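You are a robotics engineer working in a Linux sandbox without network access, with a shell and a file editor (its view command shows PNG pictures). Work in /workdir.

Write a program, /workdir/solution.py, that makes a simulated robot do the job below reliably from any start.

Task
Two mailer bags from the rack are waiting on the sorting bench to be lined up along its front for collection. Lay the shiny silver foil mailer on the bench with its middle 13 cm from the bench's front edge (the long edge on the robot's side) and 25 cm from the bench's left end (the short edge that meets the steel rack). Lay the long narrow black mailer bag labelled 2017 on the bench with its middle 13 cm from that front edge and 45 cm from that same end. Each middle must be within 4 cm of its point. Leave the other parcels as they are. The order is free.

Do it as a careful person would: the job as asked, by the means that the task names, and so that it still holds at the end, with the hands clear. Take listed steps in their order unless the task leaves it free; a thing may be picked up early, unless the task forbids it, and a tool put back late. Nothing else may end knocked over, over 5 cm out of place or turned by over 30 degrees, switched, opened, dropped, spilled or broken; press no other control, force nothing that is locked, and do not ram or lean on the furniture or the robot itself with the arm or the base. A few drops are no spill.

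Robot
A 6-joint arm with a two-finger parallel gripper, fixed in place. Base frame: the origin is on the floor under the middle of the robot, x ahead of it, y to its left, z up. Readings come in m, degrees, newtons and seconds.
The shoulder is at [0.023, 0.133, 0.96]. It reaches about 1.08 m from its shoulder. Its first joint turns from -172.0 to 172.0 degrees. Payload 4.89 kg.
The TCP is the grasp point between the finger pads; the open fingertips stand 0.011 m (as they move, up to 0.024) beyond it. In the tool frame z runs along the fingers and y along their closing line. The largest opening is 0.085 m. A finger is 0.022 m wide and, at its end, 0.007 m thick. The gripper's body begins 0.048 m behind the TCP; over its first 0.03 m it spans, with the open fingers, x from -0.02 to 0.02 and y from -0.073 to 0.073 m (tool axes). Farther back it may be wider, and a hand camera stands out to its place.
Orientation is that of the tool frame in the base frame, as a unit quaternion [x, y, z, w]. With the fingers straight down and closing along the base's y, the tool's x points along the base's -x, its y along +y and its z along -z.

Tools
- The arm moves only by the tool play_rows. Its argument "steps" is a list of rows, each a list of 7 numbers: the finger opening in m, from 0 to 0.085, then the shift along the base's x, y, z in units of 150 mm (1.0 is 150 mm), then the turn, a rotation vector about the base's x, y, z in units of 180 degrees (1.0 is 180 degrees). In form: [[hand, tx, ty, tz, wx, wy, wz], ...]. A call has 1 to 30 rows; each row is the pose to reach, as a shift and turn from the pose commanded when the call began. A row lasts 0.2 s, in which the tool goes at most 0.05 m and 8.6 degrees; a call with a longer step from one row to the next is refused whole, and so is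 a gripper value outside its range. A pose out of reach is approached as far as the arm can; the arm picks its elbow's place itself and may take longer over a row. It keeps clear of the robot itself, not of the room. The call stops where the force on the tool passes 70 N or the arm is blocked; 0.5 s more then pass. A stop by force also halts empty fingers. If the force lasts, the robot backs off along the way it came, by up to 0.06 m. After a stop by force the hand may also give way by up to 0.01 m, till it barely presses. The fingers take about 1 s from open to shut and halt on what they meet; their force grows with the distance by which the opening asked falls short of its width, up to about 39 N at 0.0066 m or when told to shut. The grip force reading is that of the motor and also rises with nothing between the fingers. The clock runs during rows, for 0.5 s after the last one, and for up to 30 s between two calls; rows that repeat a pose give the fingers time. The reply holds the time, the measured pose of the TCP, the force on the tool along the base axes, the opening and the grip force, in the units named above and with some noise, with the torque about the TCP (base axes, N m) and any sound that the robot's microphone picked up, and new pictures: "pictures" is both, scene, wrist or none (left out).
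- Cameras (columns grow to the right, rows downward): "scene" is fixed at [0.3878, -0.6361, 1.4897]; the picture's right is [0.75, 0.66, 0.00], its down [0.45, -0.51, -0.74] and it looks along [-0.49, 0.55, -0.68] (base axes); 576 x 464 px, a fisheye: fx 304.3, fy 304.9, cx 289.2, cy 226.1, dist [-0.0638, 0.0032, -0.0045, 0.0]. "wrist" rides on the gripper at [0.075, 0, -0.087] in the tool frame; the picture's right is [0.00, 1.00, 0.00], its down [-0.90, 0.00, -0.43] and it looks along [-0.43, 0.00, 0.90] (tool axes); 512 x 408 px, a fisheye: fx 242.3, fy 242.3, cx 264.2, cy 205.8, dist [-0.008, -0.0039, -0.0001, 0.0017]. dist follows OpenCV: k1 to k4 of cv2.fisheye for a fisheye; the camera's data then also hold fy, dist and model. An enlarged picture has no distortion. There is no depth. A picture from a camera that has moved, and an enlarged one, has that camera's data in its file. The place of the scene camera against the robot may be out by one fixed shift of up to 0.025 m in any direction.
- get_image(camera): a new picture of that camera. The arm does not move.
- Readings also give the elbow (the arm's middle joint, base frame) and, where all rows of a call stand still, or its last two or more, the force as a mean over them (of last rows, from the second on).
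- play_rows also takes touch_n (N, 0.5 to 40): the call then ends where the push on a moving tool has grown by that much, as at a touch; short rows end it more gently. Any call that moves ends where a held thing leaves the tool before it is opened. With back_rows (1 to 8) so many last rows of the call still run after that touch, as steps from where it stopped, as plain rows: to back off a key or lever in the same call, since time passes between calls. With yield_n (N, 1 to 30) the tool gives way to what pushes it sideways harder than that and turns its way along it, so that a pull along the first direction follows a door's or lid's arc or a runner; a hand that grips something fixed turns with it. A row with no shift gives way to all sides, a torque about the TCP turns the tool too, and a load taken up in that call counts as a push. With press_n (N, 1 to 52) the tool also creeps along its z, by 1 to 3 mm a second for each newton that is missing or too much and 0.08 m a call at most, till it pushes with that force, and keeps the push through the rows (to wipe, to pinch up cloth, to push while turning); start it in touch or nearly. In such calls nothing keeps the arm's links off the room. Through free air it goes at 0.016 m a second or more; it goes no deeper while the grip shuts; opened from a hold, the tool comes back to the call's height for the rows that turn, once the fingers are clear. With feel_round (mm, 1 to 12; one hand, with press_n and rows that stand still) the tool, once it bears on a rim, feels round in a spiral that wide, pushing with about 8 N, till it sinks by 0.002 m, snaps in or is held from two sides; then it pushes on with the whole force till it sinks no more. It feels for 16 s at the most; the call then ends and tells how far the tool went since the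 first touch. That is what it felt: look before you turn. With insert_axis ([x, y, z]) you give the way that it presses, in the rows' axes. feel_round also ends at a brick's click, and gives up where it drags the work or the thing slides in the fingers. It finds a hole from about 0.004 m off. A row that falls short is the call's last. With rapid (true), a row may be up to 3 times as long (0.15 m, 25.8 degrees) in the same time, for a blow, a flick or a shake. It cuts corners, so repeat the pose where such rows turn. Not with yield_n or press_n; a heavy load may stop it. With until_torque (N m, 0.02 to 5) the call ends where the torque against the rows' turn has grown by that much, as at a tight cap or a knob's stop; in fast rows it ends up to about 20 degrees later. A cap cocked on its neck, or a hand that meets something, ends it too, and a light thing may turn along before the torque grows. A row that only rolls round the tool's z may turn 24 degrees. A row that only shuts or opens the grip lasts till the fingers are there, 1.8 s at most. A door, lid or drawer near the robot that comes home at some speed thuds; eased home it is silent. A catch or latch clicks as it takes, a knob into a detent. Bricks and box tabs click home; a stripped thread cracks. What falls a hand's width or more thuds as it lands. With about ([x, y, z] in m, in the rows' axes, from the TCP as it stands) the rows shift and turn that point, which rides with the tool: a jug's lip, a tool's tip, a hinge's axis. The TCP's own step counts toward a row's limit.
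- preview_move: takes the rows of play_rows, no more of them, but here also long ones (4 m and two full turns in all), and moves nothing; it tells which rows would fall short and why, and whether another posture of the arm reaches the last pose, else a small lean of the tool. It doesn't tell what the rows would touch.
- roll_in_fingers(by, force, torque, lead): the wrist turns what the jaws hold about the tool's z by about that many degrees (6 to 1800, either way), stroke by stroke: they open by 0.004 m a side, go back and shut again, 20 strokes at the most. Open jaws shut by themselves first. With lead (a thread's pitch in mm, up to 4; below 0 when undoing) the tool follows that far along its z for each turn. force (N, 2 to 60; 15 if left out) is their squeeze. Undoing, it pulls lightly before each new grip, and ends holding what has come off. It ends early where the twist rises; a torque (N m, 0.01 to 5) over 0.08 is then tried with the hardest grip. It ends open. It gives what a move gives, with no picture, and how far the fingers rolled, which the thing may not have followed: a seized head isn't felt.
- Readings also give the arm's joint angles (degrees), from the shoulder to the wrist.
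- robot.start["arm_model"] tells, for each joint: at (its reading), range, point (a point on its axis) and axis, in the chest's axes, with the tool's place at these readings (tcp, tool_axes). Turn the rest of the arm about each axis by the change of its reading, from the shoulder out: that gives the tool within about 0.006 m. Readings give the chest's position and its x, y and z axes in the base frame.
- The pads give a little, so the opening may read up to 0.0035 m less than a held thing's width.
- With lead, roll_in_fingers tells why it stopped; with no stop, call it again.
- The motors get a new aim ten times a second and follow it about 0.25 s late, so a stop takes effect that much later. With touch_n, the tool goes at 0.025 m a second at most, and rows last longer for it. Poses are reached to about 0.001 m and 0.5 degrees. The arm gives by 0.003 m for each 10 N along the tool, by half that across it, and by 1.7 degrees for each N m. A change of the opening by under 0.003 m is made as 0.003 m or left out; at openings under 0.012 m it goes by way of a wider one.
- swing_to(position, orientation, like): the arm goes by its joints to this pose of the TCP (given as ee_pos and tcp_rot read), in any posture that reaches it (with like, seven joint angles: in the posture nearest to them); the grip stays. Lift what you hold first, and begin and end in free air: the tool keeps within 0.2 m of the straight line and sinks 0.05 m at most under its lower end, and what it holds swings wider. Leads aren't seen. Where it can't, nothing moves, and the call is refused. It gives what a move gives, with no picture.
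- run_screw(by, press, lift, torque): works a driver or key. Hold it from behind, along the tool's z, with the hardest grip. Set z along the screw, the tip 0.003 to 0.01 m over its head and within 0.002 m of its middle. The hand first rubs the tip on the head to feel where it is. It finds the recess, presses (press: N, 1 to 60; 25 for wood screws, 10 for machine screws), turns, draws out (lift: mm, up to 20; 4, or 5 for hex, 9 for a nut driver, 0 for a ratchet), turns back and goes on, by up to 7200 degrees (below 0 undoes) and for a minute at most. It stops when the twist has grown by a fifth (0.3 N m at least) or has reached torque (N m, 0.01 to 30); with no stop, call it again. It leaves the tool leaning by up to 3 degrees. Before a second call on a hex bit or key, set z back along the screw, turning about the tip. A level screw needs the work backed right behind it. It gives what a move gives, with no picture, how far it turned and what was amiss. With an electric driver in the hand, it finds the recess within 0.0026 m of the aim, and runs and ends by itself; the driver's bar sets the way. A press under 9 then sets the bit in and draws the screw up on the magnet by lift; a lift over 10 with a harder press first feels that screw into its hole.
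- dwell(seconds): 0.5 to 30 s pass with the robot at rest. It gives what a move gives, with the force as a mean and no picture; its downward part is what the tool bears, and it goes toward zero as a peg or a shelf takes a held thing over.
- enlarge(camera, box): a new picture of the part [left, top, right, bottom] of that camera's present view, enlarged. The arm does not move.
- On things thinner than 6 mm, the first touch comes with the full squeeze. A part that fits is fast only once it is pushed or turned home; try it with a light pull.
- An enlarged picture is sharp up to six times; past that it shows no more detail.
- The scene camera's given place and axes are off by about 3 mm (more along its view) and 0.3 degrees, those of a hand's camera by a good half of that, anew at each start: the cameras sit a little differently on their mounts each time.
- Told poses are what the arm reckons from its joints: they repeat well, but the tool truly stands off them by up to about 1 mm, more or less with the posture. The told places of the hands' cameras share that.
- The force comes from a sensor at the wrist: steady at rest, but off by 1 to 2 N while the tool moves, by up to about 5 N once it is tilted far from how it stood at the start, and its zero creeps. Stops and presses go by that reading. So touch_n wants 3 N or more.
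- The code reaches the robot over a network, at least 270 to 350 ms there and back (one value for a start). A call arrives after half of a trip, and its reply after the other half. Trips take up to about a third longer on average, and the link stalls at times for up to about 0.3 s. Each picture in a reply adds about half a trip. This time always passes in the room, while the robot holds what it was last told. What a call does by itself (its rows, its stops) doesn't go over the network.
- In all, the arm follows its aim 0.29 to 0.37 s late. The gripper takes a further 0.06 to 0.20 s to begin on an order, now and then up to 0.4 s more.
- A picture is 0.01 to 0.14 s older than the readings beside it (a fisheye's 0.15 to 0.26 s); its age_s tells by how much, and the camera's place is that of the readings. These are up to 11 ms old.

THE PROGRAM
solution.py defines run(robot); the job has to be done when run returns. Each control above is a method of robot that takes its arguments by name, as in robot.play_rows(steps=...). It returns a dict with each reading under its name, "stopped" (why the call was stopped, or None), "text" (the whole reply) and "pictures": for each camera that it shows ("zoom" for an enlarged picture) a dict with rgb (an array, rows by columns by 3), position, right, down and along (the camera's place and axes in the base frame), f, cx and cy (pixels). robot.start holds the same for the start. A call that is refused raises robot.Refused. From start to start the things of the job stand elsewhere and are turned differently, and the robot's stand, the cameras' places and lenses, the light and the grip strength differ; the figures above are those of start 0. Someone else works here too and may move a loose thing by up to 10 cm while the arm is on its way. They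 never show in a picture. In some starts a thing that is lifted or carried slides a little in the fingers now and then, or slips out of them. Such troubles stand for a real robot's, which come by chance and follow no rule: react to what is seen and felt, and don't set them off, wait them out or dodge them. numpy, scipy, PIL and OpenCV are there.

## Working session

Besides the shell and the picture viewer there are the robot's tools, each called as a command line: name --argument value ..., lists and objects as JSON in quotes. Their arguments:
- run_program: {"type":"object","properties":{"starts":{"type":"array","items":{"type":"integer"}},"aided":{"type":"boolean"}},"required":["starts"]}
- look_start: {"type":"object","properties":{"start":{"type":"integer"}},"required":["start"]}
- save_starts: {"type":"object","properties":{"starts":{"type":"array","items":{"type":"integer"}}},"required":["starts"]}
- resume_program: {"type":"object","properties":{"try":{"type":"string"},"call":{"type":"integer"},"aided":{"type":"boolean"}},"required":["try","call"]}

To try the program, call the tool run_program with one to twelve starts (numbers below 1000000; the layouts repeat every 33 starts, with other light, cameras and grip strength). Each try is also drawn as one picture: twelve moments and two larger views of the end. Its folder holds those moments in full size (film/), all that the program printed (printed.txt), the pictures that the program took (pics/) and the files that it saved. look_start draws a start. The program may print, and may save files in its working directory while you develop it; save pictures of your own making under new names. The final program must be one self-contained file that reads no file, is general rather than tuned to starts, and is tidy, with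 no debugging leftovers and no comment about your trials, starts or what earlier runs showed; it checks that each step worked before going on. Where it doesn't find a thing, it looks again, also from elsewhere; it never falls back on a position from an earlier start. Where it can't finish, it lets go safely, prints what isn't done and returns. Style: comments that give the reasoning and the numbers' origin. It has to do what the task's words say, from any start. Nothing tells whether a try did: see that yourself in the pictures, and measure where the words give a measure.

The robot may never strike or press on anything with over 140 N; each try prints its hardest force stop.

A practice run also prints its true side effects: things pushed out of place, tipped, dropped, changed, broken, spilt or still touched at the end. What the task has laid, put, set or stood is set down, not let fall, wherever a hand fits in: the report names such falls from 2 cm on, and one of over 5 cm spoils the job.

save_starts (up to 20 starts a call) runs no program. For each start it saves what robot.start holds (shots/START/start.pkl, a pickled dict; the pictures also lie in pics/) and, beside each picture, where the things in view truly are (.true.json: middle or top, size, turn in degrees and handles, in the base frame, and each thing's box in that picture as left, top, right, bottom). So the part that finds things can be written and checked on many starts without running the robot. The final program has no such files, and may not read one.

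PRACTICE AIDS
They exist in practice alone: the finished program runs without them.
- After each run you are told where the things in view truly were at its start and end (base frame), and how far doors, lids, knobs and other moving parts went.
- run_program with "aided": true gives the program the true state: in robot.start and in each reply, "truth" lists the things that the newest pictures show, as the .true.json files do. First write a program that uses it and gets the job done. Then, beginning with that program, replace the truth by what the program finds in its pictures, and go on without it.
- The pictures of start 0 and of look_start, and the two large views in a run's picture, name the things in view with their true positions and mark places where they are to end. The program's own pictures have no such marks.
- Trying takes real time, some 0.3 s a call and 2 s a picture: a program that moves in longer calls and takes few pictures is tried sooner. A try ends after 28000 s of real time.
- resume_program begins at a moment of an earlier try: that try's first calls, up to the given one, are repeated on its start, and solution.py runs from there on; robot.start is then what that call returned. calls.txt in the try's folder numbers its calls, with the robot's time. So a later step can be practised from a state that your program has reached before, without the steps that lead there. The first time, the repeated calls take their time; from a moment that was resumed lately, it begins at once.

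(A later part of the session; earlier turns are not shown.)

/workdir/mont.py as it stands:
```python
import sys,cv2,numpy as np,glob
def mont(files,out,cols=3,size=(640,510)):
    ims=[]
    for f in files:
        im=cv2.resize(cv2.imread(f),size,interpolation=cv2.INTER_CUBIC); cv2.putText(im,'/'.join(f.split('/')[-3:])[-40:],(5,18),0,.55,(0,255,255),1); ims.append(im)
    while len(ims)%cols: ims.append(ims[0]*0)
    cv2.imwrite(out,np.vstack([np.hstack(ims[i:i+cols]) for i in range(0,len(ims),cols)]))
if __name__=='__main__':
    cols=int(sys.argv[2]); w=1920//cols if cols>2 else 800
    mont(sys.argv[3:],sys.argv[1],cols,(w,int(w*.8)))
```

run_program --starts '[117,118,119,120,121,122,123,124,125,126,127,128]'

```text
start 117: the program ran to its end; ended at 120 s after 57 calls; force stops 0; side effects: none; picture: runs/043_start117/film.png
truly, at the start (base frame, m): foil mailer middle [0.807, 0.34, 0.799], turned 52.0 degrees; sorting bench front top [0.824, 0.329, 0.78], turned -45.0 degrees; mailer bag middle [0.686, 0.469, 0.805], turned 45.0 degrees
truly, at the end (base frame, m): foil mailer middle [0.401, 0.753, 0.795]; sorting bench front top [0.824, 0.329, 0.78], turned -45.0 degrees; mailer bag middle [0.548, 0.612, 0.796]; mailer bag middle [0.633, 0.868, 0.809], turned -45.0 degrees; mailer bag middle [0.793, 0.737, 0.807], turned -45.0 degrees
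truly, parts that move: flat kitchen scale tare button slides from 0 (shut) to 2 (open) mm: -0 at the start, -0 to -0 on the way, -0 at the end
The silver foil mailer lies 13.0 cm from the front edge and 25.2 cm from the left end.
The black mailer 2017 lies 13.0 cm from the front edge and 45.5 cm from the left end.

start 118: the program ran to its end; ended at 121 s after 57 calls; force stops 0; side effects: none; picture: runs/043_start118/film.png
truly, at the start (base frame, m): foil mailer middle [0.827, 0.282, 0.799], turned 133.0 degrees; sorting bench front top [0.824, 0.258, 0.78], turned -45.0 degrees; mailer bag middle [0.686, 0.398, 0.805], turned 45.0 degrees
truly, at the end (base frame, m): foil mailer middle [0.405, 0.687, 0.795]; sorting bench front top [0.824, 0.258, 0.78], turned -45.0 degrees; mailer bag middle [0.549, 0.539, 0.796]; mailer bag middle [0.633, 0.797, 0.809], turned -45.0 degrees; mailer bag middle [0.793, 0.667, 0.807], turned -45.0 degrees
truly, parts that move: flat kitchen scale tare button slides from 0 (shut) to 2 (open) mm: -0 at the start, -0 to -0 on the way, -0 at the end
The silver foil mailer lies 13.5 cm from the front edge and 24.9 cm from the left end.
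The black mailer 2017 lies 13.3 cm from the front edge and 45.6 cm from the left end.

start 119: the program ran to its end; ended at 132 s after 62 calls; force stops 0; side effects: none; picture: runs/043_start119/film.png
truly, at the start (base frame, m): foil mailer middle [0.794, 0.281, 0.799], turned 152.0 degrees; sorting bench front top [0.788, 0.293, 0.78], turned -45.0 degrees; mailer bag middle [0.65, 0.433, 0.805], turned 45.0 degrees
truly, at the end (base frame, m): foil mailer middle [0.367, 0.718, 0.795]; sorting bench front top [0.788, 0.293, 0.78], turned -45.0 degrees; mailer bag middle [0.508, 0.574, 0.796]; mailer bag middle [0.598, 0.833, 0.809], turned -45.0 degrees; mailer bag middle [0.757, 0.702, 0.807], turned -45.0 degrees
truly, parts that move: flat kitchen scale tare button slides from 0 (shut) to 2 (open) mm: -0 at the start, -0 to -0 on the way, -0 at the end
The silver foil mailer lies 13.3 cm from the front edge and 25.3 cm from the left end.
The black mailer 2017 lies 12.8 cm from the front edge and 44.8 cm from the left end.

start 120: the program ran to its end; ended at 138 s after 64 calls; force stops 0; side effects: none; picture: runs/043_start120/film.png
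truly, at the start (base frame, m): foil mailer middle [0.864, 0.298, 0.799], turned 45.0 degrees; sorting bench front top [0.859, 0.293, 0.78], turned -45.0 degrees; mailer bag middle [0.709, 0.428, 0.805], turned 90.0 degrees
truly, at the end (base frame, m): foil mailer middle [0.435, 0.72, 0.795]; sorting bench front top [0.859, 0.293, 0.78], turned -45.0 degrees; mailer bag middle [0.574, 0.583, 0.796]; mailer bag middle [0.668, 0.833, 0.809], turned -45.0 degrees; mailer bag middle [0.828, 0.702, 0.807], turned -45.0 degrees
The silver foil mailer lies 13.3 cm from the front edge and 24.8 cm from the left end.
The black mailer 2017 lies 13.3 cm from the front edge and 44.6 cm from the left end.

start 121: the program ran to its end; ended at 126 s after 55 calls; force stops 0; side effects: none; picture: runs/043_start121/film.png
truly, at the start (base frame, m): foil mailer middle [0.894, 0.328, 0.799], turned 124.0 degrees; sorting bench front top [0.859, 0.293, 0.78], turned -45.0 degrees; mailer bag middle [0.721, 0.433, 0.805], turned 45.0 degrees
truly, at the end (base frame, m): foil mailer middle [0.431, 0.725, 0.795]; sorting bench front top [0.859, 0.293, 0.78], turned -45.0 degrees; mailer bag middle [0.576, 0.58, 0.796]; mailer bag middle [0.668, 0.833, 0.809], turned -45.0 degrees; mailer bag middle [0.828, 0.702, 0.807], turned -45.0 degrees
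truly, parts that move: flat kitchen scale tare button slides from 0 (shut) to 2 (open) mm: -0 at the start, -0 to -0 on the way, -0 at the end
The silver foil mailer lies 13.0 cm from the front edge and 24.6 cm from the left end.
The black mailer 2017 lies 13.3 cm from the front edge and 45.1 cm from the left end.

start 122: the program ran to its end; ended at 119 s after 57 calls; force stops 0; side effects: none; picture: runs/043_start122/film.png
truly, at the start (base frame, m): foil mailer middle [0.903, 0.285, 0.799], turned -57.0 degrees; sorting bench front top [0.894, 0.258, 0.78], turned -45.0 degrees; mailer bag middle [0.756, 0.398, 0.805], turned 45.0 degrees
truly, at the end (base frame, m): foil mailer middle [0.464, 0.676, 0.795]; sorting bench front top [0.894, 0.258, 0.78], turned -45.0 degrees; mailer bag middle [0.618, 0.54, 0.796]; mailer bag middle [0.704, 0.797, 0.809], turned -45.0 degrees; mailer bag middle [0.863, 0.667, 0.807], turned -45.0 degrees
truly, parts that move: flat kitchen scale tare button slides from 0 (shut) to 2 (open) mm: -0 at the start, -0 to -0 on the way, -0 at the end
The silver foil mailer lies 12.0 cm from the front edge and 25.2 cm from the left end.
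The black mailer 2017 lies 13.0 cm from the front edge and 45.7 cm from the left end.

start 123: the program ran to its end; ended at 117 s after 55 calls; force stops 0; side effects: none; picture: runs/043_start123/film.png
truly, at the start (base frame, m): foil mailer middle [0.883, 0.345, 0.799], turned 142.0 degrees; sorting bench front top [0.859, 0.294, 0.78], turned -45.0 degrees; mailer bag middle [0.721, 0.434, 0.805], turned 45.0 degrees
truly, at the end (base frame, m): foil mailer middle [0.436, 0.714, 0.795]; sorting bench front top [0.859, 0.294, 0.78], turned -45.0 degrees; mailer bag middle [0.574, 0.579, 0.796]; mailer bag middle [0.668, 0.833, 0.809], turned -45.0 degrees; mailer bag middle [0.828, 0.702, 0.807], turned -45.0 degrees
truly, parts that move: flat kitchen scale tare button slides from 0 (shut) to 2 (open) mm: -0 at the start, -0 to -0 on the way, -0 at the end
The silver foil mailer lies 13.0 cm from the front edge and 25.5 cm from the left end.
The black mailer 2017 lies 12.8 cm from the front edge and 45.0 cm from the left end.

start 124: the program ran to its end; ended at 117 s after 55 calls; force stops 0; side effects: none; picture: runs/043_start124/film.png
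truly, at the start (base frame, m): foil mailer middle [0.863, 0.228, 0.799], turned 45.0 degrees; sorting bench front top [0.859, 0.223, 0.78], turned -45.0 degrees; mailer bag middle [0.725, 0.343, 0.805], turned 41.0 degrees
truly, at the end (base frame, m): foil mailer middle [0.435, 0.65, 0.795]; sorting bench front top [0.859, 0.223, 0.78], turned -45.0 degrees; mailer bag middle [0.581, 0.509, 0.796]; mailer bag middle [0.668, 0.762, 0.809], turned -45.0 degrees; mailer bag middle [0.828, 0.632, 0.807], turned -45.0 degrees
The silver foil mailer lies 13.3 cm from the front edge and 24.9 cm from the left end.
The black mailer 2017 lies 13.3 cm from the front edge and 45.2 cm from the left end.

start 125: the program ran to its end; ended at 121 s after 55 calls; force stops 0; side effects: none; picture: runs/043_start125/film.png
truly, at the start (base frame, m): foil mailer middle [0.927, 0.276, 0.799], turned -27.0 degrees; sorting bench front top [0.93, 0.293, 0.78], turned -45.0 degrees; mailer bag middle [0.792, 0.433, 0.805], turned 45.0 degrees
truly, at the end (base frame, m): foil mailer middle [0.509, 0.721, 0.795]; sorting bench front top [0.93, 0.293, 0.78], turned -45.0 degrees; mailer bag middle [0.656, 0.578, 0.796]; mailer bag middle [0.739, 0.833, 0.809], turned -45.0 degrees; mailer bag middle [0.899, 0.702, 0.807], turned -45.0 degrees
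truly, parts that move: flat kitchen scale tare button slides from 0 (shut) to 2 (open) mm: -0 at the start, -0 to -0 on the way, -0 at the end
The silver foil mailer lies 13.3 cm from the front edge and 24.9 cm from the left end.
The black mailer 2017 lies 13.5 cm from the front edge and 45.6 cm from the left end.

start 126: the program ran to its end; ended at 126 s after 57 calls; force stops 0; side effects: none; picture: runs/043_start126/film.png
truly, at the start (base frame, m): foil mailer middle [0.863, 0.298, 0.799], turned 45.0 degrees; sorting bench front top [0.859, 0.294, 0.78], turned -45.0 degrees; mailer bag middle [0.706, 0.44, 0.805], turned 180.0 degrees
truly, at the end (base frame, m): foil mailer middle [0.433, 0.719, 0.795]; sorting bench front top [0.859, 0.294, 0.78], turned -45.0 degrees; mailer bag middle [0.575, 0.581, 0.796]; mailer bag middle [0.668, 0.833, 0.809], turned -45.0 degrees; mailer bag middle [0.828, 0.702, 0.807], turned -45.0 degrees
truly, parts that move: flat kitchen scale tare button slides from 0 (shut) to 2 (open) mm: -0 at the start, -0 to -0 on the way, -0 at the end
The silver foil mailer lies 13.0 cm from the front edge and 25.0 cm from the left end.
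The black mailer 2017 lies 12.8 cm from the front edge and 44.5 cm from the left end.

start 127: the program ran to its end; ended at 124 s after 55 calls; force stops 0; side effects: none; picture: runs/043_start127/film.png
truly, at the start (base frame, m): foil mailer middle [0.873, 0.288, 0.799], turned -48.0 degrees; sorting bench front top [0.824, 0.258, 0.78], turned -45.0 degrees; mailer bag middle [0.686, 0.398, 0.805], turned 45.0 degrees
truly, at the end (base frame, m): foil mailer middle [0.399, 0.685, 0.795]; sorting bench front top [0.824, 0.258, 0.78], turned -45.0 degrees; mailer bag middle [0.541, 0.541, 0.796]; mailer bag middle [0.633, 0.797, 0.809], turned -45.0 degrees; mailer bag middle [0.793, 0.667, 0.807], turned -45.0 degrees
truly, parts that move: flat kitchen scale tare button slides from 0 (shut) to 2 (open) mm: -0 at the start, -0 to -0 on the way, -0 at the end
The silver foil mailer lies 13.0 cm from the front edge and 24.9 cm from the left end.
The black mailer 2017 lies 12.8 cm from the front edge and 44.9 cm from the left end.

start 128: the program ran to its end; ended at 141 s after 64 calls; force stops 0; side effects: none; picture: runs/043_start128/film.png
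truly, at the start (base frame, m): foil mailer middle [0.91, 0.267, 0.799], turned 34.0 degrees; mailer bag middle [0.756, 0.398, 0.805], turned 45.0 degrees
truly, at the end (base frame, m): foil mailer middle [0.469, 0.682, 0.795]; sorting bench front top [0.894, 0.258, 0.78], turned -45.0 degrees; mailer bag middle [0.618, 0.54, 0.796]; mailer bag middle [0.704, 0.797, 0.809], turned -45.0 degrees; mailer bag middle [0.863, 0.667, 0.807], turned -45.0 degrees
The silver foil mailer lies 12.8 cm from the front edge and 25.0 cm from the left end.
The black mailer 2017 lies 13.0 cm from the front edge and 45.2 cm from the left end.
```

View /workdir/runs/041_start103/film.png

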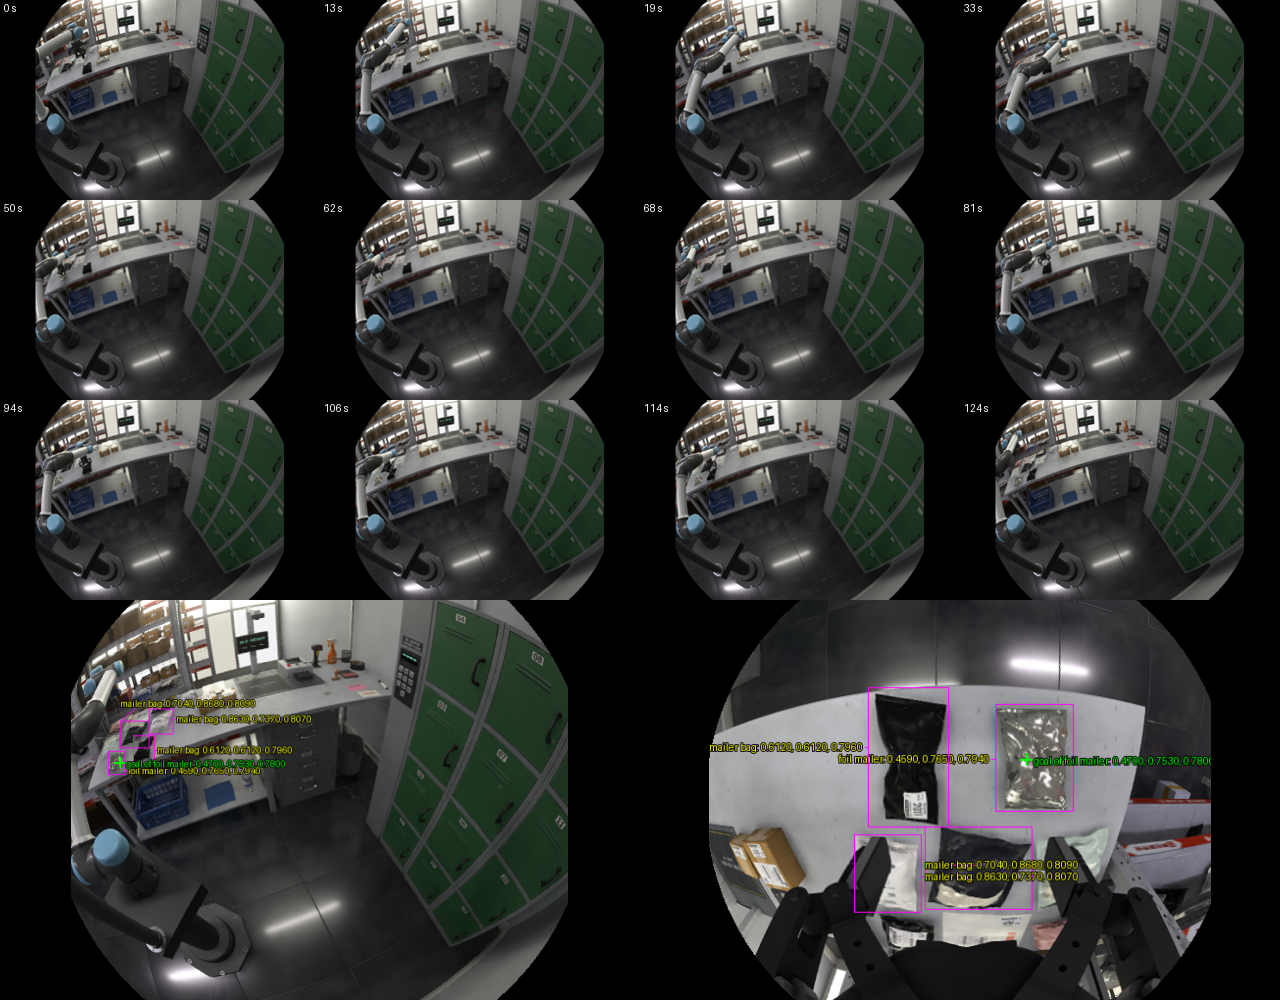

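```bash
cd /workdir && python - <<'E'
import numpy as np
D="""93 .438 .719 .859 .293 .578 .576
94 .4 .685 .824 .258 .546 .542
95 .47 .683 .894 .258 .614 .544
96 .434 .723 .859 .293 .579 .578
97 .471 .752 .894 .329 .614 .613
98 .366 .72 .788 .293 .507 .576
99 .472 .763 .894 .329 .619 .616
100 .475 .752 .894 .329 .611 .611
101 .365 .719 .788 .294 .51 .578
102 .467 .753 .894 .329 .614 .612
103 .459 .765 .894 .329 .612 .612
104 .433 .719 .859 .293 .577 .579
105 .435 .718 .859 .293 .583 .579
106 .473 .753 .894 .329 .608 .614
107 .364 .72 .788 .293 .51 .578
108 .4 .683 .824 .258 .543 .543
109 .363 .718 .788 .293 .508 .577
110 .435 .719 .859 .293 .576 .575
111 .4 .754 .824 .329 .543 .61
112 .504 .722 .93 .293 .654 .575
113 .472 .684 .894 .258 .612 .539
114 .437 .791 .859 .364 .58 .649
115 .433 .721 .859 .293 .579 .577
116 .475 .687 .894 .258 .617 .539
117 .401 .753 .824 .329 .548 .612
118 .405 .687 .824 .258 .549 .539
119 .367 .718 .788 .293 .508 .574
120 .435 .72 .859 .293 .574 .583
121 .431 .725 .859 .293 .576 .58
122 .464 .676 .894 .258 .618 .54
123 .436 .714 .859 .294 .574 .579
124 .435 .65 .859 .223 .581 .509
125 .509 .721 .93 .293 .656 .578
126 .433 .719 .859 .294 .575 .581
127 .399 .685 .824 .258 .541 .541
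128 .469 .682 .894 .258 .618 .54"""
A=np.array([l.split() for l in D.split('\n')],float); b=A[:,3:5]
ef=np.linalg.norm(A[:,1:3]-b-[-.424,.424],axis=1)*1000; eb=np.linalg.norm(A[:,5:7]-b-[-.283,.283],axis=1)*1000
print('foil max %.0f (start %d) mean %.1f | black max %.0f mean %.1f'%(ef.max(),A[ef.argmax(),0],ef.mean(),eb.max(),eb.mean()))
E
paste runs/041_start103/calls.txt runs/041_start99/calls.txt | sed -n 8,36p; ls runs/041_start103/pics | grep wrist.png | tr '\n' ' '; for d in runs/04[123]_*; do echo -n "$(basename $d):$(ls $d/pics | grep -c wrist.png)/$(grep -c dwell $d/calls.txt) "; done; cmp solution.py runs/043_start128/solution.py && echo same
```

```text
foil max 16 (start 103) mean 4.0 | black max 9 mean 4.4
8 18.8 s play_rows	8 15.7 s play_rows
9 21.7 s play_rows	9 20.4 s play_rows
10 23.2 s play_rows	10 21.8 s play_rows
11 26.4 s play_rows	11 24.5 s play_rows
12 28.8 s play_rows	12 25.9 s play_rows
13 30.5 s play_rows	13 28.9 s play_rows
14 32.8 s play_rows	14 31.2 s play_rows
15 35.9 s play_rows	15 32.9 s play_rows
16 37.3 s play_rows	16 35.4 s play_rows
17 41.0 s play_rows	17 38.4 s play_rows
18 42.7 s play_rows	18 39.8 s play_rows
19 49.7 s play_rows	19 43.5 s play_rows
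20 51.7 s play_rows	20 45.0 s play_rows
21 53.6 s play_rows	21 52.0 s play_rows
22 56.0 s play_rows	22 53.6 s play_rows
23 57.6 s play_rows	23 55.4 s play_rows
24 59.0 s play_rows	24 57.7 s play_rows
25 61.0 s play_rows	25 59.3 s play_rows
26 62.4 s play_rows	26 60.7 s play_rows
27 64.5 s play_rows	27 62.5 s play_rows
28 65.9 s play_rows	28 63.8 s play_rows
29 67.9 s play_rows	29 65.8 s play_rows
30 69.8 s play_rows	30 67.2 s play_rows
31 71.2 s play_rows	31 69.0 s play_rows
32 75.7 s play_rows	32 71.0 s play_rows
33 78.1 s play_rows	33 72.4 s play_rows
34 80.8 s play_rows	34 76.1 s play_rows
35 82.3 s play_rows	35 77.5 s play_rows
36 85.4 s play_rows	36 80.2 s play_rows
000_wrist.png 002_wrist.png 005_wrist.png 007_wrist.png 010_wrist.png 013_wrist.png 021_wrist.png 032_wrist.png 034_wrist.png 037_wrist.png 041_wrist.png 044_wrist.png 047_wrist.png 055_wrist.png 064_wrist.png 067_wrist.png 069_wrist.png 073_wrist.png 041_start100:21/0 041_start101:18/0 041_start102:19/0 041_start103:18/0 041_start104:19/0 041_start93:22/0 041_start94:19/0 041_start95:19/0 041_start96:19/0 041_start97:22/0 041_start98:18/0 041_start99:19/0 042_start105:18/0 042_start106:21/0 042_start107:21/0 042_start108:19/0 042_start109:21/0 042_start110:18/0 042_start111:19/0 042_start112:19/0 042_start113:18/0 042_start114:18/0 042_start115:19/0 042_start116:19/0 043_start117:19/0 043_start118:19/0 043_start119:21/0 043_start120:22/0 043_start121:18/0 043_start122:19/0 043_start123:18/0 043_start124:18/0 043_start125:18/0 043_start126:19/0 043_start127:18/0 043_start128:22/0 same
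```

```bash
cd /workdir && python mont.py pics/a.png 3 runs/041_start103/pics/0{21,32,41}_wrist.png $(ls runs/043_start122/pics/*_wrist.png | sed -n '8p;9p;12p') 2>&1 | tail -1
```

```text
(no output)
```

View /workdir/pics/a.png

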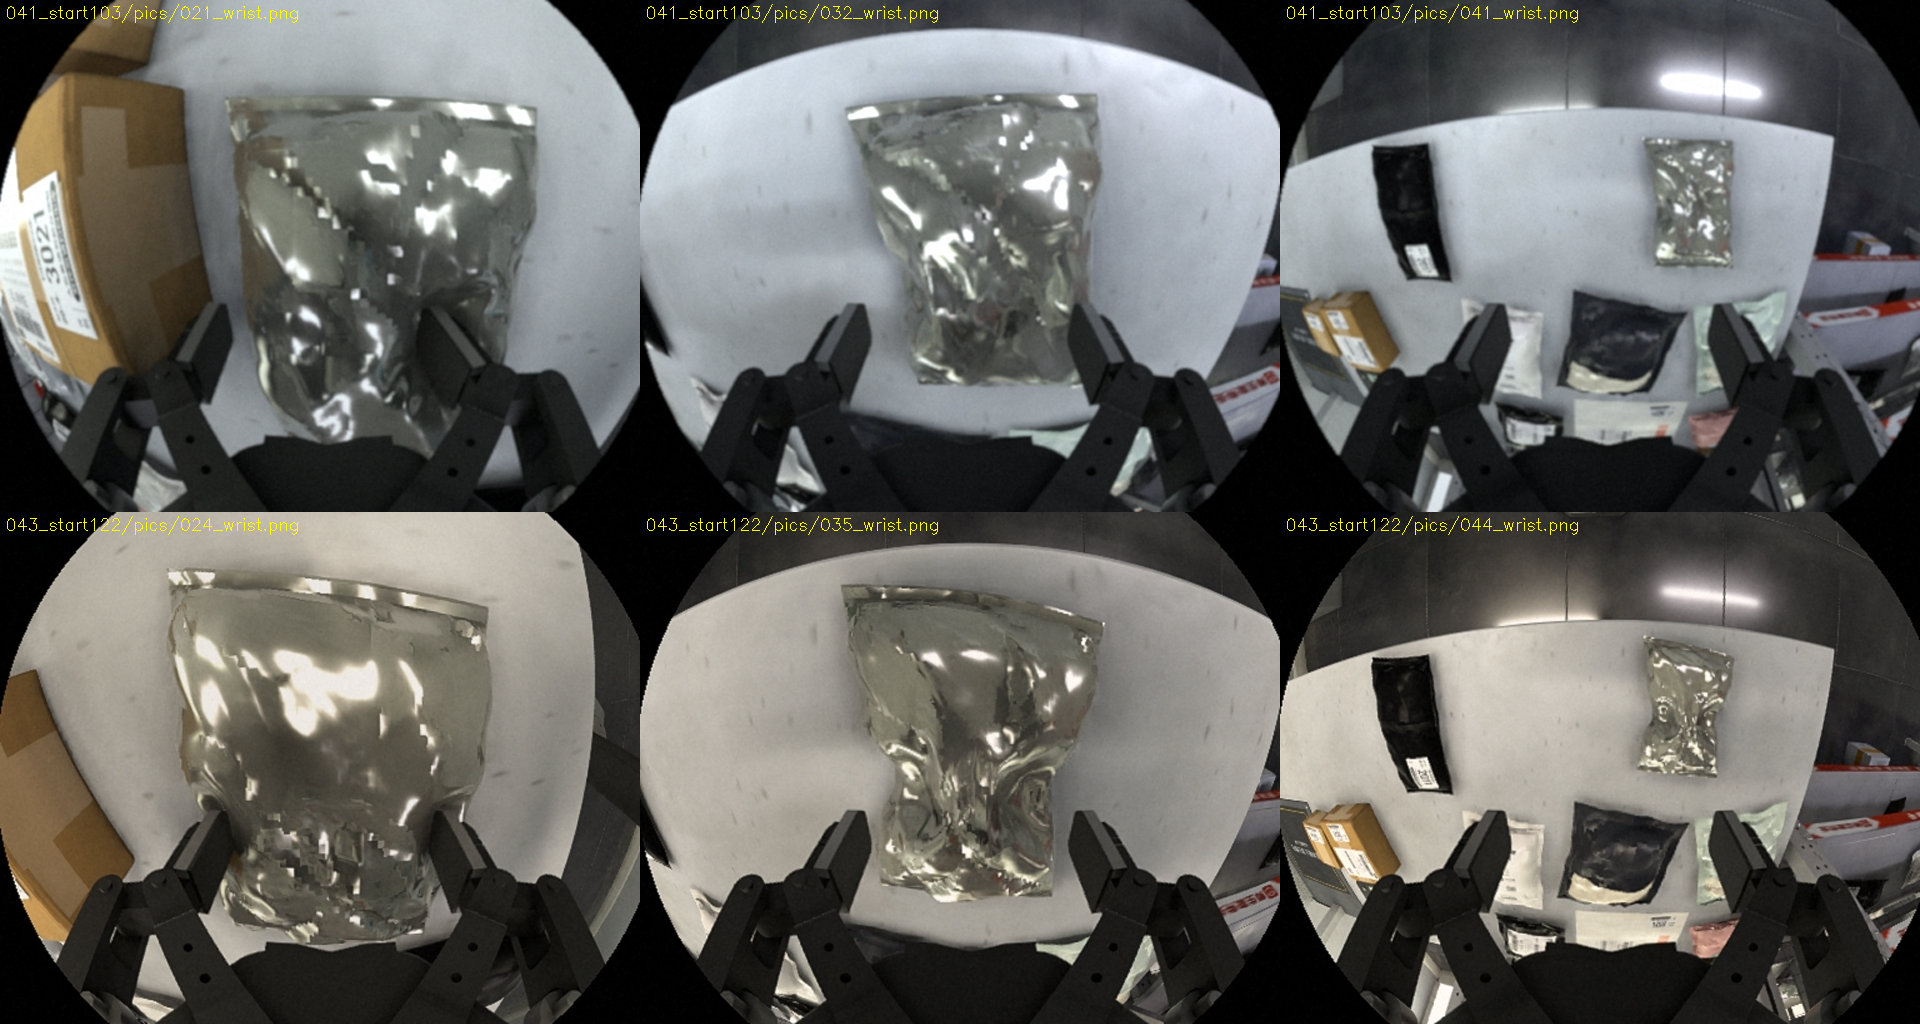

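```bash
cd /workdir && md5sum solution.py main_v4.py && python3 -m py_compile solution.py && wc -l solution.py && grep -nE "open\(|truth|pickle|imwrite|\.save\(|np\.load" solution.py; echo "grep rc: $?"
```

```text
9af55d8c830103d344b76dab40d93acc  solution.py
9af55d8c830103d344b76dab40d93acc  main_v4.py
789 solution.py
grep rc: 1
```

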